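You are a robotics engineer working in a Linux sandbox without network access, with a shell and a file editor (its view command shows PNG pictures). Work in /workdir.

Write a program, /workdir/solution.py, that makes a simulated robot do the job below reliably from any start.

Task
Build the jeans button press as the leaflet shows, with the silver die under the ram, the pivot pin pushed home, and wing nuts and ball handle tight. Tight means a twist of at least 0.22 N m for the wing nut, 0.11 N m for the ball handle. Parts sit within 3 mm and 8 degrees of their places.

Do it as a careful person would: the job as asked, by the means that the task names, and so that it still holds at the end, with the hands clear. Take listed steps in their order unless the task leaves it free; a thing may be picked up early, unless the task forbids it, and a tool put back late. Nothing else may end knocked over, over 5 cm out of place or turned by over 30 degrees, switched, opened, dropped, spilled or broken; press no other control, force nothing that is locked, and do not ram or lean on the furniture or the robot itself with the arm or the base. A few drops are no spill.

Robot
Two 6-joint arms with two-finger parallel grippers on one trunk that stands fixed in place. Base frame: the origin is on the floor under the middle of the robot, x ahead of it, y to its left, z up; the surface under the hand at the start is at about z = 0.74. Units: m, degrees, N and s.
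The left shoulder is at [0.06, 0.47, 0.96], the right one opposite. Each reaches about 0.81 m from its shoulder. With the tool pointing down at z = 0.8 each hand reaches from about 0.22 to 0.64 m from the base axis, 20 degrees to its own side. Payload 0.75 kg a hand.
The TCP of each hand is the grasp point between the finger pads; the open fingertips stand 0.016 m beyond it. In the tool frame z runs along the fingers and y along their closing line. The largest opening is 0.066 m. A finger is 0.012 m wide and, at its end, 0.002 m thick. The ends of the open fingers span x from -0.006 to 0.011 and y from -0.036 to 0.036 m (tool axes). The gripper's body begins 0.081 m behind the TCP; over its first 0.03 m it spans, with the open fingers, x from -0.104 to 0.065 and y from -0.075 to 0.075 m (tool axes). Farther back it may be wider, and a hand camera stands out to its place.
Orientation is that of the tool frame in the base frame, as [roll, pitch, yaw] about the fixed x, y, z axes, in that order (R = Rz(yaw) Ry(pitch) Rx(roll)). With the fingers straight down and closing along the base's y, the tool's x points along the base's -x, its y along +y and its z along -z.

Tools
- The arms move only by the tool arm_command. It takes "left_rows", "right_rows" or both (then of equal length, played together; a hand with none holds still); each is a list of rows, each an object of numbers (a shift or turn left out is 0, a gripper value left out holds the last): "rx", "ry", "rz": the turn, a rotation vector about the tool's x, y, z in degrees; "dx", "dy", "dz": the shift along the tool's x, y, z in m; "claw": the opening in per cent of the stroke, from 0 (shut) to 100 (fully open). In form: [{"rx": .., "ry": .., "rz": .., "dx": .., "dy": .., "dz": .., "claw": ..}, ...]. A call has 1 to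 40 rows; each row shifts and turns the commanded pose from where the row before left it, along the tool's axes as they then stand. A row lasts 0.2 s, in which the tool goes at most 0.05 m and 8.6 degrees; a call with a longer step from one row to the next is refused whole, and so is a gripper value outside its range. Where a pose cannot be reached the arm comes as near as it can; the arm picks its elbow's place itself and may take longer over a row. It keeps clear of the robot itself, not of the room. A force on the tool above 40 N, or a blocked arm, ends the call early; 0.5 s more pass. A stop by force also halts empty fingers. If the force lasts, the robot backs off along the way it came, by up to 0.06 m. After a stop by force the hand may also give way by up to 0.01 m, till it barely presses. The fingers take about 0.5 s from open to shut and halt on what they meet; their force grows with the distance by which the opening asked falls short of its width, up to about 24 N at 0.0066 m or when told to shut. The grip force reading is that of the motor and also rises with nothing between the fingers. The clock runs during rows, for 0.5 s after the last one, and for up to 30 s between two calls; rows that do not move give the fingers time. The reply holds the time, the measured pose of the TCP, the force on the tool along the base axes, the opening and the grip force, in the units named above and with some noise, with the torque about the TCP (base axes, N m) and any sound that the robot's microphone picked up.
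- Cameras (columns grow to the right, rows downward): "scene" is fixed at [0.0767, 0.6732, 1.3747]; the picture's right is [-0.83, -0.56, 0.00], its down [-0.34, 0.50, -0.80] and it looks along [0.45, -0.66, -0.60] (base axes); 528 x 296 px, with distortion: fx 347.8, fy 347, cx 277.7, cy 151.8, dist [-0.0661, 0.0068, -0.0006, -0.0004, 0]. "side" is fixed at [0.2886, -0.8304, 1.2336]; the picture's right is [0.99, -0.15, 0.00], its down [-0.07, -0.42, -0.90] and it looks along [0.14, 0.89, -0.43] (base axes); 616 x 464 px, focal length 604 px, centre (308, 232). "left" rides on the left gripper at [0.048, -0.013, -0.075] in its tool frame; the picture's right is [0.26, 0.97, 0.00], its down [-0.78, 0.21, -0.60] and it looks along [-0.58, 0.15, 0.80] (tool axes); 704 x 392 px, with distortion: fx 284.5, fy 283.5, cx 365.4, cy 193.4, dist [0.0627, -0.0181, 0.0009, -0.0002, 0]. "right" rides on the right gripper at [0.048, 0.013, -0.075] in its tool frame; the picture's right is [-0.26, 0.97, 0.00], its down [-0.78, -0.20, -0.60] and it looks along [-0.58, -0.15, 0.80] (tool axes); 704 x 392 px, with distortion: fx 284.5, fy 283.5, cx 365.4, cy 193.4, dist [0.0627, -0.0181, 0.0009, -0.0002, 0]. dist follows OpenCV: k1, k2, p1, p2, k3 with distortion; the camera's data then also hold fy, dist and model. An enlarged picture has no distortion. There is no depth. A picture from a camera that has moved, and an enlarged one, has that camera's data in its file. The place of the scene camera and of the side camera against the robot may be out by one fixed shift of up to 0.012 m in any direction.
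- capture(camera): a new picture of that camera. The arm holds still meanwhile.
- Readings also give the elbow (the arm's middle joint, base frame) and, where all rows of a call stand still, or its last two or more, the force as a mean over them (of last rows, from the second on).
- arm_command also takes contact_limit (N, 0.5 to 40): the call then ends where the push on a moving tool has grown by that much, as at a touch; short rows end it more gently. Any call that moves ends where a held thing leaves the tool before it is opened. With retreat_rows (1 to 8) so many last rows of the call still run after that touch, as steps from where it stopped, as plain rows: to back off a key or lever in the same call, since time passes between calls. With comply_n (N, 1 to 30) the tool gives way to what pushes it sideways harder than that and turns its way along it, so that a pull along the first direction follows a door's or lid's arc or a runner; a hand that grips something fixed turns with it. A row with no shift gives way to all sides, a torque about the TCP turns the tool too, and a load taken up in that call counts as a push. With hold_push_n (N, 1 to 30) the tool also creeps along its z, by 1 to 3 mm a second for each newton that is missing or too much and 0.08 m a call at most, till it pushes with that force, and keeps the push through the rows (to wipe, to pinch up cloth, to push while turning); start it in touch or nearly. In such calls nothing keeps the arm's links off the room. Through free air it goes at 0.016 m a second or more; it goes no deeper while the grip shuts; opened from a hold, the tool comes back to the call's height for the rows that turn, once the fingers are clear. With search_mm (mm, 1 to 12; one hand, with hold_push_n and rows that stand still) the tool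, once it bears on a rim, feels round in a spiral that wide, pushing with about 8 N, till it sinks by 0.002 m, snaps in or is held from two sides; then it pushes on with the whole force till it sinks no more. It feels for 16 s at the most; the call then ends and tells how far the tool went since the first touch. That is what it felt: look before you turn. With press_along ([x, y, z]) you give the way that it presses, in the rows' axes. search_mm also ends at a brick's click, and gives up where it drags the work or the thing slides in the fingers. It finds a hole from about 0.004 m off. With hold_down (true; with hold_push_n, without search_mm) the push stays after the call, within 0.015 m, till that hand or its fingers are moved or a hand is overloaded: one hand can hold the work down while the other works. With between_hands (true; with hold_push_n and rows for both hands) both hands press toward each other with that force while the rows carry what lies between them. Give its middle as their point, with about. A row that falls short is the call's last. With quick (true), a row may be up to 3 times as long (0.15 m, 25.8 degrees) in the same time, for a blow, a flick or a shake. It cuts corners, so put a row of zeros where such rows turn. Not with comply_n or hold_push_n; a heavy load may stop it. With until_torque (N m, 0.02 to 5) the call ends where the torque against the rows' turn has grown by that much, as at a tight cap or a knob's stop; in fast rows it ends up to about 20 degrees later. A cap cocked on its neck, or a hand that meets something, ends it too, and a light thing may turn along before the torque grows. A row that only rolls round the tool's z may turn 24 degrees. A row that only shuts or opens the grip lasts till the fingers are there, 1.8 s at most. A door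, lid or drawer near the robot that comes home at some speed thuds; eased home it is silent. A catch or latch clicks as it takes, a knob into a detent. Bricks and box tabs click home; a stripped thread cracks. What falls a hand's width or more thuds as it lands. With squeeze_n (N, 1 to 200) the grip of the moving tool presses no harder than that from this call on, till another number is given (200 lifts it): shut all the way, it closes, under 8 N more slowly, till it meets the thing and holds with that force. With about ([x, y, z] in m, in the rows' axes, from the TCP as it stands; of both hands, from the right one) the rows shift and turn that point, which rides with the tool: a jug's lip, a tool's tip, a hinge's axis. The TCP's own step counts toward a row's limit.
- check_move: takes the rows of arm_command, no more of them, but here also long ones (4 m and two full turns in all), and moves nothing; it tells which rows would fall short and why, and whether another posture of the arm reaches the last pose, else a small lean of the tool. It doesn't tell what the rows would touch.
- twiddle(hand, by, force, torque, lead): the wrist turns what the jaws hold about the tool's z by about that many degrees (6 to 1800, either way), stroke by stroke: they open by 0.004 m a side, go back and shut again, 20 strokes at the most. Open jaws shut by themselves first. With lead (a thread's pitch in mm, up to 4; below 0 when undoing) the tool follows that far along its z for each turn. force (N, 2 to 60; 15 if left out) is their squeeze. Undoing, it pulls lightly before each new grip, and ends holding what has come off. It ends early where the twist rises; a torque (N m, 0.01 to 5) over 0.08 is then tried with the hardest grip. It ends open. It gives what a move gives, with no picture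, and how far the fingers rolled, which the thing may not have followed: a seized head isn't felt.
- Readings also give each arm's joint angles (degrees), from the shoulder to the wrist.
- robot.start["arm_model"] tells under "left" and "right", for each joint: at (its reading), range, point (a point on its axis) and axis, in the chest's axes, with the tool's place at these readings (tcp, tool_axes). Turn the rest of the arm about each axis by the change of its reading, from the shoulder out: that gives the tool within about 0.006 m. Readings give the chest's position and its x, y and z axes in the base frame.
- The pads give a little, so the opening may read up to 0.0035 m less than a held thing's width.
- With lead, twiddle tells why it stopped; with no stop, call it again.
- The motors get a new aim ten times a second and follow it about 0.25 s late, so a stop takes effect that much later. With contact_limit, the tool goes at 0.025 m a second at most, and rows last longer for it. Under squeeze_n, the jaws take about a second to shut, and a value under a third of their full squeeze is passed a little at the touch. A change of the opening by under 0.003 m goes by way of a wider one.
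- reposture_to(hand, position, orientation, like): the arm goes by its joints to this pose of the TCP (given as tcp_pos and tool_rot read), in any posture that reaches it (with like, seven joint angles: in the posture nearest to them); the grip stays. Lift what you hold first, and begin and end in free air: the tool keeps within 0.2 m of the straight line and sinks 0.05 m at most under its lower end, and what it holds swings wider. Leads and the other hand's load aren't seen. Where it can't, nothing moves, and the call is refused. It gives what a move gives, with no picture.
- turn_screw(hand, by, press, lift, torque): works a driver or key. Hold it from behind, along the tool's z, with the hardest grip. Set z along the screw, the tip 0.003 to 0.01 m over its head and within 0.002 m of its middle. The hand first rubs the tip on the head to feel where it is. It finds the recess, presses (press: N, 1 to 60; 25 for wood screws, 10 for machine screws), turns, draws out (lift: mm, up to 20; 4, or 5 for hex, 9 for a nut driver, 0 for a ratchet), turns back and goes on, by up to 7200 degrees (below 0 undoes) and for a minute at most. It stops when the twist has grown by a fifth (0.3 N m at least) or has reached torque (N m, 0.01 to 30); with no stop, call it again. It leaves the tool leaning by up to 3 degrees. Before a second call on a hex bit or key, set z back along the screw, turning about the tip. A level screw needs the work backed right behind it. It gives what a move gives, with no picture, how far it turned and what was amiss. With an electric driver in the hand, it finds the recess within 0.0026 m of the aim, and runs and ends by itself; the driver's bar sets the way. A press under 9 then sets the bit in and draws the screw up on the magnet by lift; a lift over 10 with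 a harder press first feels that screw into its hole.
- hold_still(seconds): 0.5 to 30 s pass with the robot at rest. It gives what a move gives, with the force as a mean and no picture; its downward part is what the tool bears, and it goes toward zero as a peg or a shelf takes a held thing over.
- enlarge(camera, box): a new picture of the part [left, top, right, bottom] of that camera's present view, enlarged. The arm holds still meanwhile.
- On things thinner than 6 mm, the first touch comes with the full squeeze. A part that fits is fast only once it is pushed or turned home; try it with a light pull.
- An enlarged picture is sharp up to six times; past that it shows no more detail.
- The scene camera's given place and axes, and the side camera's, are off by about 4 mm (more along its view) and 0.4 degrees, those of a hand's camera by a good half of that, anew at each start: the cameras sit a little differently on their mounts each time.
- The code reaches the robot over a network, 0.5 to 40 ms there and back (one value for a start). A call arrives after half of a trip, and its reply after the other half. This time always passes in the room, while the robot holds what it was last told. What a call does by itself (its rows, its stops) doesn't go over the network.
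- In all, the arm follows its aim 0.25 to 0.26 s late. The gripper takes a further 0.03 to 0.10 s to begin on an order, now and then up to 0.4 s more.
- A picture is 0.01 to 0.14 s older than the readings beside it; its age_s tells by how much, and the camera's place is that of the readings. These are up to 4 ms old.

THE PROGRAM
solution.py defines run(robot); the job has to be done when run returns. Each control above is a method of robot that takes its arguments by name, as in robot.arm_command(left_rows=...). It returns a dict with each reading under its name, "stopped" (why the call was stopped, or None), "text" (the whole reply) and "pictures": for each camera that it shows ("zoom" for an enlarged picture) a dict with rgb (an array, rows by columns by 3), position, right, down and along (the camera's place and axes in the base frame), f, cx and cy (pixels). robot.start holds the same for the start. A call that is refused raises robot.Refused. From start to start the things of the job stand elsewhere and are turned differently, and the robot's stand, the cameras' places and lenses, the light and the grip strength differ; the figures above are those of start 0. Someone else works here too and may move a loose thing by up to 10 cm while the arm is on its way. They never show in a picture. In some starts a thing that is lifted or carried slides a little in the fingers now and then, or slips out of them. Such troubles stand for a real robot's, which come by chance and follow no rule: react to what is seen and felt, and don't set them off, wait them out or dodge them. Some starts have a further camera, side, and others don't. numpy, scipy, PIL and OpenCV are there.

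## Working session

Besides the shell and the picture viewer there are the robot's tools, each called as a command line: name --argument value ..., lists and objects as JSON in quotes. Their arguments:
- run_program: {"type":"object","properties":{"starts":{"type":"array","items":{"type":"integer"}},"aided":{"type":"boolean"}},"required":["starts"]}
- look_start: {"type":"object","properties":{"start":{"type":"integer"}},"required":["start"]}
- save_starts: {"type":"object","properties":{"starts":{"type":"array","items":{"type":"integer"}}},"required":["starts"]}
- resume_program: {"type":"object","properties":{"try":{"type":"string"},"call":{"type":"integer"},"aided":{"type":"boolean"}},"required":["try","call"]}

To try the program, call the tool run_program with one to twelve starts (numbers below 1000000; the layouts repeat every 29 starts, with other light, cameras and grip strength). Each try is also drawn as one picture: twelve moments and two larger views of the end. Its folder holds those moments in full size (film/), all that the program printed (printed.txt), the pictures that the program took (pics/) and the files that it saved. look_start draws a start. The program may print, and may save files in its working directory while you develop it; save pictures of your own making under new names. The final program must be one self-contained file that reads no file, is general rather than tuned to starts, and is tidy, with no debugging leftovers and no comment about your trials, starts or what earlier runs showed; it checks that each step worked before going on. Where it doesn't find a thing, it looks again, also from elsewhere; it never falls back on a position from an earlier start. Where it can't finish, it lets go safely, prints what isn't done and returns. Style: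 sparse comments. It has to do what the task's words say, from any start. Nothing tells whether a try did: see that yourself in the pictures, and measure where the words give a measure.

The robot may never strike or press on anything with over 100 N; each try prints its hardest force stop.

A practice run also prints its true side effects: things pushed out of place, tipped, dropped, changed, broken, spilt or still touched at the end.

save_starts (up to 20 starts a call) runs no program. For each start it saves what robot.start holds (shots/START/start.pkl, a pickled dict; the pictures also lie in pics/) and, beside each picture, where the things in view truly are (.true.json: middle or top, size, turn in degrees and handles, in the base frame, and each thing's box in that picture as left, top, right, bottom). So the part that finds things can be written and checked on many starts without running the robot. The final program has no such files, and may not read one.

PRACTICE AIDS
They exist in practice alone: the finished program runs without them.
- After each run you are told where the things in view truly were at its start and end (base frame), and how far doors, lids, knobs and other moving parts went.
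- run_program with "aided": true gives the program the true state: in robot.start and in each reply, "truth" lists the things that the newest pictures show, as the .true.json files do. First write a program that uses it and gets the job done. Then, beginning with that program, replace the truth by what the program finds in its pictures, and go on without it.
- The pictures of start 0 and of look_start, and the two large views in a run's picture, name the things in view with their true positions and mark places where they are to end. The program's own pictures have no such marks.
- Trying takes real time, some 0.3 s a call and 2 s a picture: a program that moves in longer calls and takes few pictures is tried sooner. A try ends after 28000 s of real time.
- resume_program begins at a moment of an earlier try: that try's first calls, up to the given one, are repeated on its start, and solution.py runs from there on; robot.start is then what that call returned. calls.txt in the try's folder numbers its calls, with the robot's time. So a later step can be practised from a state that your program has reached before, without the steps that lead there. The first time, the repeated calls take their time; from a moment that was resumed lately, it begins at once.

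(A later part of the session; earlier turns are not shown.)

```bash
cd /workdir; ls; wc -l src/*.py; cat mk.sh; cat src/find.py
```

```text
an1.py
an2.py
an3.py
an4.py
an5.py
an6.py
b1.py
c0.py
c1.py
c2.py
c3.py
c4.py
d1.py
d2.py
exp
exp_old
f0.py
f1.py
f2.py
f3.py
g1.py
g2.py
g3.py
h1.py
h2.py
j1.py
j2.py
j3.py
k1.py
k2.py
k3.py
k4.py
k5.py
k6.py
lay.py
lg.py
m2.py
m3.py
m4.py
m5.py
m6.py
m7.py
meas.py
mk.sh
mont.py
o1.py
ov.py
ov2.py
p1.py
p2.py
p3.py
pics
pk.py
plot.py
rf.py
runs
sec.py
shots
solution.py
src
src_034
start0
tmp
tools.py
   353 src/arm.py
   165 src/cam.py
    89 src/devlog.py
   251 src/find.py
    83 src/fit.py
   481 src/job.py
   130 src/kin.py
   311 src/plan.py
   218 src/scene.py
   151 src/shapes.py
  2232 total
#!/bin/sh
# mk.sh files... : dev build
cd /workdir; cat src/kin.py src/cam.py src/shapes.py src/fit.py src/arm.py src/scene.py src/plan.py $(ls src/find.py 2>/dev/null) src/job.py src/devlog.py "$@" > solution.py && python -c "compile(open('solution.py').read(),'s','exec')"


TINTS = {'frame': 'green', 'lever': 'red'}
HUES = {'ball': 'black', 'black die': 'black', 'brass die': 'brass', 'pin': 'brass'}
CORES = {'washer': (0, 0, 1), 'wing nut': (0, 0, 5), 'ram': (0, 0, 80), 'pin': (0, 0, 41), 'ball': (0, 0, 21)}
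AREA = (0.22, 0.52)


def over(value, low, high):
    return np.clip((value - low) / (high - low), 0, 1)


def tints(rgb, grey):
    """How surely each pixel has each of the colours that tell things apart."""
    rgb = rgb.astype(np.float32) / grey
    level = rgb.mean(-1)
    r, g, b = np.moveaxis(rgb, -1, 0) / (level + 0.05)
    red = over(r - g, 0.7, 1.0)
    return {'green': over(np.minimum(g - r, 2 * (g - b)), 0.08, 0.2), 'red': red, 'brass': over(g - b, 0.55, 0.8) * (1 - red), 'black': 1 - over(level, 0.4, 0.55),
            'orange': over(r - b, 0.3, 0.7) * (1 - red), 'grey': 1 - over(np.abs(r - b), 0.12, 0.25)}


def tint_maps(views, tint):
    return [(view, cv2.GaussianBlur(tints(view.rgb, view.grey)[tint], (0, 0), 1.5), (view.rgb.max(2) > 45) & ~covered(view, view.blockers))
            for view in views]


def covered(view, things):
    """The pixels behind which these things lie."""
    mask = np.zeros((view.h, view.w), np.uint8)
    for shape, T, _ in things:
        for solid in shape.solids:
            C = apply(inv(view.T) @ T, solid.corners)
            C = np.vstack([C[:, None] + (C - C[:, None]) * k / 8 for k in range(8)]).reshape(-1, 3) if C[:, 2].min() < 0.01 else C
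            px = view.pixels(C[C[:, 2] >= 0.01])
            if len(px) > 2:
                cv2.fillConvexPoly(mask, cv2.convexHull(np.clip(px, -2e4, 2e4).astype(np.int32)), 1)
    return cv2.dilate(mask, np.ones((9, 9), np.uint8)) > 0


def shown(maps, P):
    """The mean of the maps over the views that show these points, and the number of those views."""
    total, seen = np.zeros(P.shape[:-1]), np.zeros(P.shape[:-1])
    for view, values, valid in maps:
        px = view.project(P)
        u, v = np.moveaxis(np.clip(np.round(px), 0, (view.w - 1, view.h - 1)).astype(int), -1, 0)
        valid = view.inside(px) & valid[v, u]
        total, seen = total + values[v, u] * valid, seen + valid
    return total / (seen + 0.2), seen


def vote(maps, inner, outer, places, yaws):
    """The place and turn at which the inner points show the maps' colour and the outer points do not."""
    shares = np.array([shown(maps, places[:, None] + np.vstack([inner, outer]) @ rot_z(yaw).T)[0] for yaw in yaws])
    score = shares[..., :len(inner)].mean(2) - shares[..., len(inner):].mean(2)
    turn, place = np.unravel_index(score.argmax(), score.shape)
    return places[place], yaws[turn], score.max()


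def border(x, y, z=0.0):
    """Points round a rectangle with these half sides."""
    return np.array([(x * a, y * b, z) for t in np.linspace(-1, 1, 9) for a, b in ((t, 1), (t, -1), (1, t), (-1, t))])


def spot_base(views):
    """Roughly where the base lies."""
    maps = tint_maps(views, 'orange')
    inner, outer = lattice((0, 0), (0.11, 0.044), 0.022, 0.02), np.vstack([border(0.145, 0.075, 0.01), border(0.17, 0.1)])
    place, yaw, score = vote(maps, inner, outer, lattice((0.48, 0), (0.16, 0.3), 0.02), np.radians(range(-180, 0, 30)))
    if score < 0.1:
        raise Setback('the base is not to be seen')
    inner = np.vstack([inner, border(0.122, 0.052, 0.002), border(0.122, 0.052, 0.02)])
    place, yaw, _ = vote(maps, inner, outer, lattice(place, 0.036, 0.004), yaw + np.radians(range(-15, 16, 3)))
    return pose(rot_z(yaw), place)


def find_base(views):
    fits, rough = [], spot_base(views)
    for x, y in ((0, 0), (0, 12), (0, -12), (14, 0), (-14, 0)):
        for turn in (0, math.pi):
            T = fit_shape(views, SHAPES['base'], at(rough, x, y, 0, rot_z(turn)), leeway((8, 8, 0.1), (0.02, 0.02, 4)), 0.01)[0]
            fits.append(fit_shape(views, SHAPES['base'], T, leeway((3, 3, 0.1), (0.02, 0.02, 2)), 0.003))
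        T, share, _ = max(fits, key=lambda fit: fit[1])
        note('base', T[:3, 3] * 1e3, (T - rough)[:3, 3] * 1e3, [round(f[1], 2) for f in fits])
        if share > 0.6:
            break
    if share < 0.42:
        raise Setback('the base is not to be seen')
    return T


def find_board(views, near):
    """The board, whose middle lies on a grid line one way and between two the other way."""
    places = lattice((np.round(near[:2] / GRID) + (0.5, 0)) * GRID, 0.12, GRID)
    return pose(None, vote(tint_maps(views, 'grey'), border(0.2, 0.33), border(0.22, 0.35, TABLE_Z - BOARD_Z), places, [0])[0])


def find_tinted(scene, views, part):
    """The pose of the frame or the lever, found by its colour, or None."""
    maps = tint_maps(views, TINTS[part.kind])
    cells = scene.lattice(scene.board.T[:2, 3], AREA, 0.006) + UP * 0.008
    cells = cells[shown(maps, cells)[0] > 0.65]
    if len(cells) < 8:
        return None
    maps = [entry for entry in maps if entry[0].inside(entry[0].project(cells), -60).any()]
    views = [entry[0] for entry in maps]
    fits, blockers = [], [(other.shape, other.T, -0.0002) for other in scene.things(part)]
    for way in RESTS[part.kind]:
        lying = shifted(scene.rest(part.kind, way, 0, (0, 0), False), -UP * scene.support(np.zeros(3)))
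        skin = apply(lying, part.shape.skin)
        inner, outer = skin[::len(skin) // 50], border(*(np.abs(skin[:, :2]).max(0) + 0.012))
        middle, heading, _ = vote(maps, inner, outer, scene.lattice(np.median(cells, 0), 0.06, 0.012), np.radians(range(0, 360, 12)))
        for turn in (0, math.pi):
            place, yaw, _ = vote(maps, inner, outer, scene.lattice(middle, 0.012, 0.003), heading + turn + np.radians(range(-9, 10, 3)))
            T = scene.rest(part.kind, way, yaw, place)
            for shift, reach in ((5, 0.01), (3, 0.005), (1.5, 0.002)):
                T, share, _ = fit_shape(views, part.shape, T, leeway((shift, shift, 0.6 * shift), 0.5 * shift), reach, blockers, 200)
            fits.append((share * shown(maps, apply(T, part.shape.skin[::9]))[0].mean() ** 2, share, T))
        note(part.kind, way, [np.round(f[:2], 2) * 100 for f in fits[-2:]])
        if max(fit[0] for fit in fits) > 0.5 or max(fit[1] for fit in fits) > 0.68:
            break
    _, share, T = max(fits, key=lambda fit: fit[0])
    return T if share > 0.4 else None


def gradients(view):
    """The picture's colour gradient as a tensor, so that its strength across any direction can be read off."""
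    img = view.blurred(1.0)
    gx, gy = (cv2.Sobel(img, -1, *order, ksize=3) / 8 for order in ((1, 0), (0, 1)))
    return np.dstack([(gx * gx).sum(2), (gx * gy).sum(2), (gy * gy).sum(2)]) / (img.mean(2, keepdims=True) / 120 + 0.15)


def edge_maps(view):
    """For eight directions: how clear an edge runs across that direction at or near each pixel."""
    xx, xy, yy = np.moveaxis(gradients(view), -1, 0)
    maps = []
    for angle in np.arange(8) * math.pi / 8:
        c, s = math.cos(angle), math.sin(angle)
        across = np.maximum(c * c * xx + 2 * c * s * xy + s * s * yy, 0)
        clear = across / (across + 60 + 8 * np.abs(xx + yy - across))
        maps.append(cv2.GaussianBlur(cv2.dilate(clear, np.ones((4, 4), np.uint8)), (0, 0), 1.5))
    return np.array(maps)


def clutter(scene, view):
    """How thickly edges of more than one direction lie that belong to nothing known, and where that can be told."""
    plain = copy.copy(view)
    plain.rgb, plain._blurred = cv2.morphologyEx(view.rgb, cv2.MORPH_OPEN, np.ones((3, 3), np.uint8)), {}
    tensor = gradients(plain)
    power = tensor[..., 0] + tensor[..., 2] + 1e-6
    flat = [scene.board, scene.base, scene.holders] + [scene.frame] * scene.frame.built
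    hidden = covered(view, view.blockers + [(part.shape, part.T, 0) for part in scene.things(*flat)])
    known = hidden.astype(np.uint8)
    for part in flat:
        for u, v in edge_points(view, part.shape, part.T, (), 900)[1].astype(int):
            cv2.circle(known, (u, v), 4, 1, -1)
    weight = over(np.sqrt(power), 4, 11) * (known == 0) / power
    xx, xy, yy = np.moveaxis(cv2.GaussianBlur(tensor * weight[..., None], (0, 0), 9), -1, 0)
    return xx + yy - np.hypot(xx - yy, 2 * xy), ~hidden


def clutter_spots(scene, views):
    """Places at which the views agree that something unknown lies, or stands high, with that height."""
    maps, spots = [(view, *clutter(scene, view)) for view in views], []
    cells = scene.lattice(scene.board.T[:2, 3], AREA, 0.004)
    for height, most in ((0.008, 36), (0.08, 24)):
        level = shown(maps, cells + UP * height)[0].reshape(len(np.unique(cells[:, 0])), -1).astype(np.float32)
        peaks = np.flatnonzero((level == cv2.dilate(level, np.ones((7, 7), np.uint8))) & (level > 0.025))
        spots += [(cells[k], height, level.flat[k]) for k in peaks[np.argsort(-level.flat[peaks])][:most]]
        stash(**{'level%d' % (height * 100): level})
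    return spots


class Search:
    """Finds small parts in enlarged pictures: their outlines are tried, in each way they can rest, wherever something lies."""

    def __init__(self, scene, views):
        self.scene, self.views = scene, views
        self.edges = functools.lru_cache(None)(edge_maps)
        self.colours = {tint: [(view, values, ~covered(view, view.blockers)) for view, values, _ in tint_maps(views, tint)] for tint in ('black', 'brass')}

    def facing(self, point):
        """The views that show this point best."""
        things = [(part.shape, part.T, 0) for part in self.scene.things()]
        clear = [view for view in self.views if view.inside(view.project(point), 6) and not any(
            shape.hides(apply(inv(T), [point]), apply(inv(T), view.T[:3, 3]))[0] for shape, T, _ in view.blockers + things)]
        return sorted(clear, key=lambda view: np.linalg.norm(view.T[:3, 3] - point) + 0.1 * (not view.inside(view.project(point), 35)))[:4]

    def colour(self, tint, P, views):
        return shown([entry for entry in self.colours[tint] if entry[0] in views], P)[0].mean()

    def suits(self, kind, T, views):
        """Whether the colours there are those of the part."""
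        core = apply(T, np.add(CORES.get(kind, (0, 0, 17)), lattice((0, 0), 3, 3, (-3, 3))) / 1000)
        black, brass = (self.colour(tint, core, views) for tint in ('black', 'brass'))
        if kind in ('ball', 'black die'):
            return black > 0.45
        return brass > 0.4 if kind in ('brass die', 'pin') else black < 0.75 and (brass < 0.4 or kind == 'washer')

    def sweep(self, kind, way, spot, views):
        """The best match of the outline near the spot, and its pose."""
        shape, best = SHAPES[kind], (0, None)
        span = 0 if max(way) % 180 == 0 and kind != 'wing nut' else math.pi * (1 if max(way) % 180 == 0 or kind == 'spring' else 2)
        lying = self.scene.rest(kind, way, 0, spot, False)
        half = np.maximum(np.ptp(apply(lying, shape.corners), axis=0)[:2] / 2, 0.011)
        shifts = lattice((0, 0), half, 0.0025, 0)
        for yaw in np.arange(0, span + 1e-6, 0.0042 / half.max()):
            T, moves, total, count = turned(lying, spot, UP * yaw), shifts @ rot_z(yaw).T, 0, 25
            for view in views:
                P, _, normal = edge_points(view, shape, T, (), 50)
                px = np.clip(np.round(view.project(P + moves[:, None])), 0, (view.w - 1, view.h - 1)).astype(int)
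                sector = np.round(np.arctan2(normal[:, 1], normal[:, 0]) * 8 / math.pi).astype(int) % 8
                total, count = total + self.edges(view)[sector, px[..., 1], px[..., 0]].sum(1), count + len(P)
            if total.max() / count > best[0]:
                best = total.max() / count, shifted(T, moves[total.argmax()])
        return best

    def rate(self, kind, T):
        """Fits a part there; returns how much speaks for it, the share of its edges found, and its pose."""
        shape = SHAPES[kind]
        centre = apply(T, shape.middle)
        views = self.facing(centre + UP * 0.004)
        blockers = [(part.shape, part.T, 0.001 if part.shape.radius < 0.06 else -0.0002) for part in self.scene.things()]
        if not views or any(other.gap(apply(inv(U) @ T, shape.skin)).min() < -0.002 for other, U, _ in blockers):
            return -1, 0, T
        T, share, count = fit_shape(views, shape, T, leeway((2, 2, 0.5), (1.5, 1.5, 8)), 0.003, blockers, 120)
        return (share * count / (count + 20) - 0.3) * shape.radius ** 0.3 * 3 if self.suits(kind, T, views) else -1, share, T

    def find(self, parts):
        """Gives as many of these parts as can be found their poses."""
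        options, kinds = [], {part.kind for part in parts}
        for spot, height, level in clutter_spots(self.scene, self.views):
            views, near = self.facing(spot + UP * height)[:3], lattice(spot, 0.012, 0.004, spot[2] + height)
            tinted = {tint: self.colour(tint, near, views) > 0.04 for tint in self.colours}
            matches = [(*self.sweep(kind, way, spot, views), kind) for kind in kinds for way in RESTS[kind]
                       if views and tinted.get(HUES.get(kind), True) and (kind == 'ram' and way[1] != 86) == (height > 0.05)]
            matches = sorted((m for m in matches if m[0] > 0.25 and self.suits(m[2], m[1], views)), key=lambda m: -m[0])
            options += [(*self.rate(kind, T), kind) for _, T, kind in matches[:6]]
            stash(spot=(spot, height, level, [(m[2], m[0]) for m in matches]))
        while options:
            options.sort(key=lambda option: option[0])
            before, _, T, kind = options.pop()
            part = next((part for part in parts if part.kind == kind and part.T is None), None)
            if part and before > 0.12:
                score, share, T = self.rate(kind, T)
                if score < before - 0.03:
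                    options.append((score, share, T, kind))
                else:
                    part.T = T
                    note('found', kind, part.centre * 1e3, score, share, [(o[3], round(o[0], 2)) for o in options[::-1] if np.linalg.norm(apply(o[2], SHAPES[o[3]].middle) - part.centre) < 0.03][:4])
        stash(left=options)
```

```bash
cd /workdir; cat src/job.py
```

```text
PARK = (0.24, 0.52, 1.05)
TIGHT = {'wing nut': 0.22, 'ball': 0.11}
LOOSE = ('lever', 'pin', 'ball')


class Seat:
    """Where a part belongs on its target (mm), how deep it goes past the rim, and how far off it still finds its way in."""

    def __init__(self, kind, target, place, depth, capture, short=0.0, lead=(0, 0, 0), R=None):
        self.kind, self.target, self.local = kind, target, at(np.eye(4), *place, R)
        self.depth, self.capture, self.short, self.lead = depth / 1000, capture / 1000, short / 1000, np.divide(lead, 1000)
        self.twist = {'frame': 0.4, 'lever': 1.0}.get(kind, 6) * DEG
        self.slant = {'frame': 1.0, 'ram': 1.2, 'lever': 1.5, 'pin': 1.5}.get(kind, 2.5) * DEG

    @property
    def P(self):
        return self.target.T @ self.local

    @property
    def way(self):
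        return -self.P[:3, 2]

    def judge(self, stance, space):
        """What it costs that a threaded part cannot be turned far from this stance."""
        return 0.3 * (10 - len(arc(space, stance.T, stance.q, stance.P, stance.opening, 10))) if self.kind in TIGHT else 0.0

    def station(self, P):
        spins, out = 1 if SPINS.get(self.kind) == 1 else 24, P[:3, 2]
        return Station(shifted(P, out * self.short), out * (self.depth - self.short + 0.012), spins, 0.003, seat=self.judge)


class Builder:
    def __init__(self, robot):
        self.robot = robot
        self.arms = [Arm(robot, side) for side in ('left', 'right')]
        self.scene = scene = Scene()
        base, frame, lever = scene.base, scene.frame, scene.parts[10]
        self.seats = (
            [Seat('frame', base, (5, 13, 20), 19, 1.3)]
            + [Seat('washer', base, (x, 13, 29.9), 9.1, 1.6, 4.5) for x in (-80, 90)]
            + [Seat('wing nut', base, (x, 13, 31.9), 7.1, 1.4, 5.5) for x in (-80, 90)]
            + [Seat('silver die', frame, (-30, 0, 0.5), 9.4, 1.2), Seat('brass die', base, (-45, -35, 10.6), 9.4, 1.2),
               Seat('black die', base, (15, -35, 10.6), 9.4, 1.2), Seat('spring', frame, (-30.2, 0, 109), 6, 1.8),
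               Seat('ram', frame, (-30.2, 0, 62), 73, 1.8), Seat('lever', frame, (-40.2, 0, 148.2), 21.8, 0.9, lead=(68, 0, 0)),
               Seat('pin', frame, (28, 17.6, 158.2), 31, 1.4, 7, R=rot([math.pi / 2, 0, 0])), Seat('ball', lever, (-72, 0, 7.7), 8.3, 1.4, 6.7)])

    def space(self, arm, *but):
        return Space(self.scene, arm, self.scene.points(*but))

    def go(self, arm, q):
        part, G = arm.held or (None, None)
        space = self.space(arm, part)
        if not arm.in_step:
            arm.resync()
        path = arm.heavy and space.carry(arm.q, q, arm.hold, G) or space.route(arm.q, q, arm.width, part and (part.shape, G))
        if path is None:
            stash(noway=(arm.side, arm.q, q, arm.width, part and (part.kind, G)), errors=arm.errors, parts=[(p.kind, p.T) for p in self.scene.things(part)])
            raise Setback('no free way')
        note('go', arm.side, len(path), np.degrees(q))
        arm.parked = False
        arm.drive(path, pace=0.025 if part else 0.04, corners=len(path) < 12)
        if np.abs(arm.q - q).max() > 4 * DEG:
            note('  MISS', (arm.tool[:3, 3] - arm.fk(q)[:3, 3]) * 1e3, np.degrees(arm.q - q))

    def parking(self, arm):
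        return arm.ik(pose(tool_axes(0.3 * arm.sign, 0), np.multiply(PARK, (1, arm.sign, 1))))

    def use(self, arm):
        for other in self.arms:
            if other is not arm and not other.parked:
                self.go(other, self.parking(other))
                other.parked = True

    def blockers(self, part, eye, T):
        found, ray = [], apply(T, part.shape.middle) - eye
        for other in self.scene.things(part):
            share = np.clip((other.centre - eye) @ ray / (ray @ ray), 0, 1)
            if np.linalg.norm(other.centre - eye - share * ray) < other.shape.radius + part.shape.radius:
                found.append((other.shape, other.T, -0.0002))
        return found

    def refit(self, part, views, prior, reach=0.004, **options):
        views = [view for view in views if view]
        T, share, count = fit_shape(views, part.shape, part.T, prior, reach, self.blockers(part, views[0].T[:3, 3], part.T), **options)
        pivot = options.get('pivot', part.shape.middle)
        note('  fit', part.kind, (apply(T, pivot) - apply(part.T, pivot)) * 1e3, np.degrees(rotvec(T[:3, :3] @ part.T[:3, :3].T)), share, count)
        stash(kind=part.kind, T0=part.T, T=T, views=[(v.T, v.n) for v in views])
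        return T, share, count

    def widest(self, arm, poses, least, *but):
        """The widest useful opening that is free at these poses."""
        space = self.space(arm, *but)
        need = min([0.004] + [space.gap(T, least) - 0.0003 for T in poses])
        for opening in np.minimum(least + np.array([0.014, 0.009, 0.004]), STROKE):
            if min(space.gap(T, opening) for T in poses) > need:
                return opening
        return least

    def pick(self, part, stance):
        hold, arm = stance.hold, stance.hold.arm
        self.use(arm)
        self.go(arm, stance.q_entry)
        opening = self.widest(arm, [between(stance.T, stance.entry, k / 2) for k in range(3)], stance.opening, part)
        arm.jaws(opening)
        offset = inv(part.T) @ stance.P
        view = arm.zoom(apply(part.T, part.shape.corners))
        part.T, share, count = self.refit(part, [view], leeway((3, 3, 0.4), (0.3, 0.3, 8)))
        if share < 0.45:
            raise Setback('the %s is not where it was' % part.kind)
        if part.kind not in SPINS:
            part.T = matched(part.T, stance.P @ inv(offset))
        P = part.T @ offset
        T = P @ inv(hold.G)
        self.reach(arm, T, hold.entry)
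        arm.jaws(0)
        note('  width', arm.width * 1e3, 'of', hold.width * 1e3, 'off', apply(inv(T), arm.tool[:3, 3]) * 1e3)
        if not hold.width - 0.005 < arm.width < hold.width + 0.003:
            raise Setback('missed the ' + part.kind)
        lying = part.T if part.kind == 'lever' else matched(part.T, P)
        slip = apply(inv(arm.tool) @ lying, hold.centre) - apply(hold.G, hold.centre)
        arm.held, arm.hold = (part, shifted(hold.G, slip * (1, 0, 1))), hold
        if arm.heavy:
            arm.drive([arm.turned_to(arm.q[:3] - (0, 0, k * 0.02), arm.tool[:3, :3], arm.q) for k in range(1, 6)], free=False)
        else:
            arm.slide(shifted(arm.tool, stance.rise), pace=0.008)
        self.gauge(arm)

    def reach(self, arm, T, entry):
        """Brings the open fingers round a part."""
        for back, pace in ((entry - 0.014, 0.012), (0.014, 0.008), (0.002, 0.005)):
            arm.slide(shifted(T, -T[:3, 2] * back), pace=pace)
            note('   reach', apply(inv(shifted(T, -T[:3, 2] * back)), arm.tool[:3, 3]) * 1e3)
            if back > 0.01 and not arm.settle(shifted(T, -T[:3, 2] * back), 0.0035):
                raise Setback('something is in the way')
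        arm.settle(T)

    def gauge(self, arm):
        """Measures how the part sits in the fingers."""
        (part, G), centre = arm.held, arm.hold.centre
        view = arm.zoom(apply(arm.tool @ G, part.shape.corners), 0.008)
        axes, blockers = view.tool[:3, :3], self.blockers(part, view.T[:3, 3], view.tool @ G)
        prior = leeway((1, 0.3, 0.7), (1, 1.5, 1), axes)
        if len(edge_points(view, part.shape, view.tool @ G, blockers, 260)[0]) < 0.7 * len(edge_points(view, part.shape, view.tool @ G, (), 260)[0]):
            note('  gauge: hidden')
            return

        def tried(pivot, x, z, spin=0):
            start = shifted(turned(view.tool @ G @ pose(rot_z(spin * DEG)), apply(view.tool @ G, centre), axes[:, 1] * pivot * DEG), axes @ (x, 0, z) / 1000)
            T, share, _ = fit_shape([view], part.shape, start, prior, 0.003, blockers, pivot=centre)
            return share - 0.008 * abs(pivot) ** 0.8 - 0.01 * math.hypot(x, z), share, T

        fits = [tried(pivot, 0, 0, spin) for pivot in (0, -8, 8) for spin in range(0, 60, 6 if part.kind == 'pin' else 60)]
        if max(fit[1] for fit in fits) < 0.6:
            fits += [tried(*start) for start in itertools.product(range(-36, 37, 9), (-5, 0, 5), (-5, 0, 5, 10))]
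        _, share, part.T = max(fits, key=lambda fit: fit[0])
        T0 = view.tool @ G
        note('  gauge', part.kind, (apply(part.T, centre) - apply(T0, centre)) @ axes * 1e3, np.degrees(rotvec(part.T[:3, :3] @ T0[:3, :3].T)) @ axes, share, len(fits))
        stash(kind=part.kind, T0=T0, T=part.T, views=[(view.T, view.n)])
        if share < 0.35:
            raise Setback('the %s cannot be made out in the fingers' % part.kind)
        arm.held = part, inv(view.tool) @ part.T

    def aim(self, arm, target, point):
        """Measures where the press and the target on it lie as this arm sees them."""
        views = [view for view in (arm.look(), arm.zoom([point], 0.03)) if view]
        base, held = self.scene.base, [(arm.held[0].shape, views[0].tool @ arm.held[1], 0.0005)] if arm.held else []
        built = [base] + [part for part in self.scene.parts if part.built]
        shape = joined([(part.shape, inv(base.T) @ part.T) for part in built if part.kind not in LOOSE and part.kind != 'wing nut'])
        pivot, held = apply(inv(base.T), point), held + [(part.shape, part.T, 0.001) for part in built if part.kind in LOOSE and part is not target]
        T = fit_shape(views[:1], shape, base.T, leeway((3, 3, 0.7), (0.2, 0.2, 2)), 0.007, held, 500, pivot)[0]
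        T, share, count = fit_shape(views, shape, T, leeway((1, 1, 0.7), (0.2, 0.2, 1)), 0.0015, held, 500, pivot)
        change = T @ inv(base.T)
        note('  aim', (apply(change, point) - point) * 1e3, np.degrees(rotvec(change[:3, :3])), share, count)
        for part in built:
            part.T = change @ part.T
        others = held + [(part.shape, part.T, -0.0002) for part in built if part is not target and part.kind not in LOOSE]
        pivot = apply(inv(target.T), point)
        if target.kind == 'lever':
            T, share, count = self.fit_lever(views, others, pivot)
        else:
            T, share, count = fit_shape(views, target.shape, target.T, leeway(0.4, (0.15, 0.15, 0.4)), 0.001, others, 500, pivot)
        note('  aim', target.kind, (apply(T, pivot) - point) * 1e3, np.degrees(rotvec(T[:3, :3] @ target.T[:3, :3].T)), share, count)
        stash(kind=target.kind, T0=target.T, T=T, views=[(v.T, v.n) for v in views])
        target.T = T

    def fit_lever(self, views, blockers, pivot):
        """The lever's pose in the fork, where it has some play."""
        P, fits = self.seats[10].P, []
        prior, hole = leeway(3, (1, 1.5, 1.5), P[:3, :3]), apply(P, self.seats[10].lead + (0, 0, 0.01))
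        for yaw, pitch, along in itertools.product((0, -1.7, 1.7), (0, -1.5, 1.5), (0, -3, 3)):
            start = turned(at(P, along, 0, 0), hole, P[:3, :3] @ np.radians([0, pitch, yaw]))
            fits.append(fit_shape(views, SHAPES['lever'], start, prior, 0.003, blockers, 400, pivot, P))
        return max(fits, key=lambda fit: fit[1])

    def hover(self, arm, T, way):
        """Brings the tool to a little before T, so that it comes on from there."""
        gap = (T[:3, 3] - arm.tool[:3, 3]) @ way
        if arm.heavy:
            if gap < 0.008:
                arm.drive([arm.turned_to(arm.q[:3] - (0, 0, (0.013 - gap) / Chain.FORE), arm.tool[:3, :3], arm.q)])
            return
        if gap < 0.011:
            arm.slide(shifted(arm.tool, way * (gap - 0.016)), pace=0.006)
        arm.slide(shifted(T, -way * 0.009), pace=0.004)

    def probe(self, arm, seat, P):
        """Feeds the held part toward P, its pose at the rim; returns whether it went in, and where it met the rim."""
        way, G = seat.way, arm.held[1]
        T, point = P @ inv(G), apply(G, seat.lead)
        self.hover(arm, T, way)
        side = np.linalg.svd([way])[2][1:]
        stalls, fixes, met, trace = 0, 0, None, []
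        for _ in range(45):
            shift, turn = arm.miss(T, point)
            swing = arm.levers(point)[:3, 1]
            line = unit(swing) if unit(swing) @ way > 0.8 else way
            gap = shift @ way
            aside = shift - line * gap / (line @ way)
            trace.append('%.1f/%.1f' % (np.linalg.norm(aside) * 1e3, gap * 1e3))
            if stalls < 3 and (gap > -0.001 or met is None):
                met = way * gap - shift
            if gap < -0.0025 or stalls > 8:
                break
            askew = abs(turn @ way) > seat.twist or np.linalg.norm(turn - way * (turn @ way)) > seat.slant
            care = weights(0.3, 0.5 * seat.slant / DEG, line, 2.5, 0.6 * seat.twist / DEG)
            if gap > 0.0015 and fixes < 14 and (askew or np.linalg.norm(aside) > 0.0006 + 0.1 * max(gap - 0.004, 0)):
                arm.nudge(aside + line * min(gap - 0.004, 0), turn, point, care)
                fixes += 1
                trace[-1] += 'T'
                continue
            push = np.eye(6)[1] * 0.0018 / np.linalg.norm(swing)
            if stalls > 2:
                sway = 0.002 * np.array([math.cos(2.4 * stalls), math.sin(2.4 * stalls)]) @ side + shift - way * gap
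                J = arm.levers(point)[:3] * (1, line is way, line is way, 1, 1, 0)
                change = J.T @ np.linalg.solve(J @ J.T + 1e-3 * np.eye(3), sway + way * 0.0018 * (line is way))
                arm.step(change + push * (line is not way), False)
                trace[-1] += 'W'
            elif line is way:
                arm.nudge(aside * (gap > 0) + way * 0.0018, turn * (gap > 0), point, care, gap > 0.003)
            else:
                arm.step(push, gap > 0.003, 0.7)
            gain = gap - arm.miss(T, point)[0] @ way
            stalls = stalls + 1 if stalls > 2 or (gap < 0.0025 and gain < 0.0004) else 0
        note('  probe', ' '.join(trace), 'met', met * 1e3, 'turn', np.degrees(turn))
        return gap < -0.0025 or (seat.kind in TIGHT and gap < -0.0004 and np.linalg.norm(shift - way * gap) < 0.001), met

    def feed(self, arm, seat):
        """Feeds the held part in past the rim, trying nearby places till it goes in; returns its pose when home."""
        way = seat.way
        side = np.linalg.svd([way])[2][1:]
        spots = np.stack(np.meshgrid(*[np.arange(-12, 13) * 0.0003] * 2), -1).reshape(-1, 2)
        chance = (1 + np.sum(spots ** 2, 1) / 0.001 ** 2) ** -2.5

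        def caught(at):
            return np.exp(-(np.linalg.norm(spots - at, axis=-1) / seat.capture) ** 4)

        for attempt in range(8):
            self.gauge(arm)
            self.aim(arm, seat.target, apply(seat.P, seat.lead) - way * seat.depth)
            P = seat.P if SPINS.get(seat.kind) == 1 else matched(seat.P, arm.tool @ arm.held[1])
            offset = spots[np.argmax(caught(spots[:, None]) @ chance)] @ side
            inside, met = self.probe(arm, seat, shifted(P, offset - way * seat.depth))
            if inside:
                return shifted(P, (offset + met) / 2)
            chance *= 1 - 0.8 * caught(side @ (offset + met))
            self.hover(arm, shifted(P, -way * (seat.depth + 0.004)) @ inv(arm.held[1]), way)
        raise Setback('the %s does not go in' % seat.kind)

    def press(self, arm, P, way, lead=(0, 0, 0), beyond=0.0015):
        """Moves the held part on toward P till it is there or stuck; returns how far it is short."""
        T, point, stalls, trace = P @ inv(arm.held[1]), apply(arm.held[1], lead), 0, []
        for _ in range(45):
            shift, turn = arm.miss(T, point)
            gap = shift @ way
            trace.append('%.1f/%.1f' % (np.linalg.norm(shift - way * gap) * 1e3, gap * 1e3))
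            if gap < 0.0005 - beyond or stalls > 2 - (gap < 0.0015):
                break
            arm.nudge(0.5 * (shift - way * gap) + way * np.clip(0.6 * gap, 0.0018, 0.005), 0.5 * turn, point, weights(0.5, 1, way, 0.7, 2), False, 0.75)
            stalls = stalls + 1 if gap - arm.miss(T, point)[0] @ way < 0.0004 else 0
        note('  press', ' '.join(trace), 'turn', np.degrees(turn))
        return gap

    def release(self, arm, opening):
        part, G = arm.held
        T = arm.tool
        part.T, arm.held = T @ G, None
        arm.jaws(opening)
        note('  let go', (arm.tool[:3, 3] - T[:3, 3]) * 1e3)
        arm.slide(shifted(T, -T[:3, 2] * arm.hold.entry), pace=0.012)

    def put_down(self, part, stance):
        hold, arm = stance.hold, stance.hold.arm
        self.go(arm, stance.q_over)
        self.gauge(arm)
        G = arm.held[1]
        P = stance.P if part.kind in SPINS else matched(stance.P, arm.tool @ G)
        self.hover(arm, P @ inv(G), -UP)
        self.press(arm, P, -UP, hold.centre, 0.001)
        self.release(arm, stance.opening)
        part.T = P
        part.T = self.refit(part, [arm.zoom(apply(P, part.shape.corners))], leeway((3, 3, 0.4), (0.3, 0.3, 8)))[0]

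    def fetch(self, part, seat):
        """Brings the part to just before its seat; returns the stance there."""
        for _ in range(5):
            pick, put, last = plan_transfer(self.scene, self.arms, part, seat.station(seat.P))
            self.pick(part, pick)
            if last:
                self.go(put.hold.arm, put.q_over)
                return put
            self.put_down(part, put)
        raise Setback('no way to bring the %s to its place' % part.kind)

    def stage(self):
        """Moves parts out from where the press will stand in the way of the hands."""
        goals = {self.scene.base: self.scene.base.T}
        for part, seat in zip(self.scene.parts, self.seats):
            P = goals[seat.target] @ seat.local
            if len(goals) > 1 and part.T is not None:
                coming = np.vstack([apply(T, other.shape.skin) for other, T in goals.items()][1:])
                move = plan_transfer(self.scene, self.arms, part, seat.station(P), coming)
                if move:
                    note('=== staging', part.kind)
                    self.pick(part, move[0])
                    self.put_down(part, move[1])
            goals[part] = P

    def insert(self, part, seat):
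        put = self.fetch(part, seat)
        arm = put.hold.arm
        P = self.feed(arm, seat)
        if part.kind in TIGHT:
            self.start_thread(arm, P, put.opening)
        else:
            self.press(arm, shifted(P, -seat.way * seat.short), seat.way, seat.lead, 0 if seat.short else 0.0015)
        held = arm.tool @ arm.held[1]
        self.release(arm, put.opening)
        part.T = seat.P if SPINS.get(part.kind) == 1 else matched(seat.P, held)
        if part.kind in TIGHT or part.kind == 'pin':
            part.T = shifted(part.T, -seat.way * seat.short)
        view = arm.zoom(apply(part.T, part.shape.corners), 0.01)
        part.T, share, count = self.refit(part, [view], leeway(1, (1, 1, 3)), 0.003)
        part.built = True
        tell(part.kind)

    def start_thread(self, arm, P, opening):
        """Turns the held part on its stud as far as the arm can, with a light push."""
        part, G = arm.held
        now = arm.tool @ G
        S = matched(shifted(P, UP * (now[2, 3] - P[2, 3] - 0.001)), now)
        path = arc(self.space(arm, part), S @ inv(G), arm.q, S, opening, 24)
        note('  start thread', len(path) * 6)
        if path:
            arm.drive(path, pace=0.014, free=False)

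    def enter(self, part, seat, orbit, spin):
        """Brings the open fingers round a part that is on its stud."""
        arm = orbit.hold.arm
        self.use(arm)
        T = orbit.pose(self.axis(part, seat), spin)
        self.go(arm, arm.solve(shifted(T, -T[:3, 2] * 0.035), orbit.joints(self.axis(part, seat), spin))[0])
        arm.jaws(SPREAD)
        self.aim(arm, self.scene.base, part.centre)
        self.watch(arm, part, seat, 0.008 if part.kind == 'ball' else 0.005)
        self.reach(arm, orbit.pose(self.axis(part, seat), spin), 0.035)

    def leave(self, arm):
        arm.slide(shifted(arm.tool, -arm.tool[:3, 2] * 0.035), pace=0.012)

    def axis(self, part, seat):
        return pose(seat.P[:3, :3], part.T[:3, 3])

    def wings(self, part, seat):
        M = inv(seat.P) @ part.T
        return math.atan2(M[1, 0], M[0, 0]) if part.kind in SPINS else None

    def watch(self, arm, part, seat, reach=0.005):
        """Measures a part on its stud."""
        start = part.T
        view = arm.zoom(apply(start, part.shape.corners), 0.012)
        blockers, prior = self.blockers(part, view.T[:3, 3], start), leeway((2, 2, 0.7), (0.4, 0.4, 12))
        fits = [fit_shape([view], part.shape, start, prior, reach, blockers)]
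        if fits[0][1] < 0.62 and part.kind in SPINS:
            fits += [fit_shape([view], part.shape, start @ pose(rot_z(spin * DEG)), prior, reach, blockers) for spin in range(15, 180, 15)]
        T, share, count = max(fits, key=lambda fit: fit[1])
        note('  watch', (T[:3, 3] - start[:3, 3]) * 1e3, 'off', (T[:3, 3] - seat.P[:3, 3]) * 1e3, 'spin', math.degrees(rotvec(T[:3, :3] @ start[:3, :3].T)[2]), share, count, len(fits))
        stash(kind=part.kind, T0=start, T=T, views=[(view.T, view.n)])
        if share < 0.3:
            raise Setback('the %s is not on its stud' % part.kind)
        part.T = matched(pose(seat.P[:3, :3], T[:3, 3]), T)

    def screw(self, part, seat):
        """Runs a part down its stud stroke by stroke, and tightens it."""
        choices = orbits([self.space(arm, part) for arm in self.arms], part.kind, seat.P)
        orbit, firm, idle = None, False, {arm: [0.08] for arm in self.arms}
        for count in range(80):
            before, (orbit, start) = orbit, best_stroke(choices, orbit, self.wings(part, seat), firm)
            arm = orbit.hold.arm
            if orbit is not before:
                if before:
                    self.leave(before.hold.arm)
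                note('orbit', arm.side, orbit.hold.pitch / DEG, orbit.hold.flip, (orbit.high - orbit.low) / DEG, orbit.price)
                self.enter(part, seat, orbit, start)
                spin, start = start, max(orbit.stroke(self.wings(part, seat), firm)[0], orbit.low)
            last = self.axis(part, seat)
            arm.drive(orbit.way(last, spin, start), pace=0.03)
            self.watch(arm, part, seat)
            S = self.axis(part, seat)
            arm.settle(orbit.pose(S, start), 0.0013, tries=4)
            arm.jaws(0, 200 if firm or part.kind == 'ball' else 8)
            width = arm.width
            if not orbit.hold.width - 0.004 < width < 0.036:
                raise Setback('missed the ' + part.kind)
            friction = np.median(idle[arm][-7:])
            goal = friction + 1.7 * TIGHT[part.kind]
            if firm:
                spin, twist = self.tighten(orbit, S, start, goal)
            else:
                spin, twist = self.run_down(orbit, S, start, (last - S)[:3, 3] * (1, 1, 0))
            note('  stroke', count, 'firm' if firm else '', 'from', (orbit.high - start) / DEG, 'by', (start - spin) / DEG, 'width', width * 1e3, arm.width * 1e3, 'twist %.2f' % twist,
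                 '(%.2f)' % arm.torque[2], 'friction %.2f' % friction, 'miss', arm.miss(orbit.pose(S, spin), (0.003, 0, 0.012))[0] * 1e3, 'skew', (last - S)[:3, 3] * 1e3)
            arm.jaws(SPREAD)
            part.T = expected = part.T @ pose(rot_z(spin - start))
            self.watch(arm, part, seat)
            tell(part.kind)
            if firm and twist >= goal:
                return self.leave(arm)
            behind = (rotvec(part.T[:3, :3] @ expected[:3, :3].T)[2] + 1.2) % math.pi - 1.2 if part.kind in SPINS else 0
            firm = twist > friction + 0.11 or behind > 40 * DEG
            if not firm:
                idle[arm].append(twist)
        raise Setback('the %s does not get tight' % part.kind)

    def run_down(self, orbit, S, start, skew):
        """One quick stroke, at whose end the arm sees the axis shifted by skew; returns the spin and the twist at its end."""
        arm = orbit.hold.arm
        try:
            arm.drive(orbit.way(S, start, orbit.low, skew), pace=0.02, free=False, until_torque=0.15)
        except Halted:
            arm.resync()
            M = inv(S) @ arm.tool @ orbit.hold.G
            return start + wrap(math.atan2(M[1, 0], M[0, 0]) - start + 1.5) - 1.5, 1.0
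        return orbit.low, arm.twist

    def tighten(self, orbit, S, spin, goal):
        """One slow stroke that ends at the twist asked for, or where the fingers begin to slip off."""
        arm, twists, width = orbit.hold.arm, [0.0], 0.0
        while spin > orbit.low and len(twists) < (30 if max(twists[-3:]) > 0.16 else 12):
            before, spin = orbit.joints(S, spin), spin - 3 * DEG
            q = orbit.joints(S, spin)
            low, high = arm.band(q)
            arm._order(q + np.where(q > before, high, low))
            twists.append(arm.twist)
            width = max(width, arm.width)
            if min(twists[-2:]) >= goal or arm.width < width - 0.0007:
                break
        note('  twists', ' '.join('%.2f' % t for t in twists[1:]))
        return spin, min(twists[-2:])

    def push_home(self, pin, seat):
        """Squeezes the pin's head toward the far cheek of the fork, which puts no load on the press."""
        frame = self.scene.frame
        short = np.clip((seat.P[:3, 3] - pin.T[:3, 3]) @ seat.way, 0, 0.012)
        arm, local, q = plan_pinch([self.space(arm, pin) for arm in self.arms], frame.T, short)
        self.use(arm)
        self.go(arm, q)
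        arm.jaws(STROKE)
        self.aim(arm, frame, apply(frame.T, local[:3, 3]))
        self.reach(arm, frame.T @ local, 0.04)
        for opening in (0.054, 0.048, 0.042):
            arm.jaws(opening)
        width = arm.width
        arm.jaws(0.056)
        self.leave(arm)
        note('  pinch', width * 1e3)
        pin.T = matched(seat.P, pin.T)
        tell('pin', 'lever')
        if not 0.0445 < width < 0.0478:
            raise Setback('the pin is not home')
```

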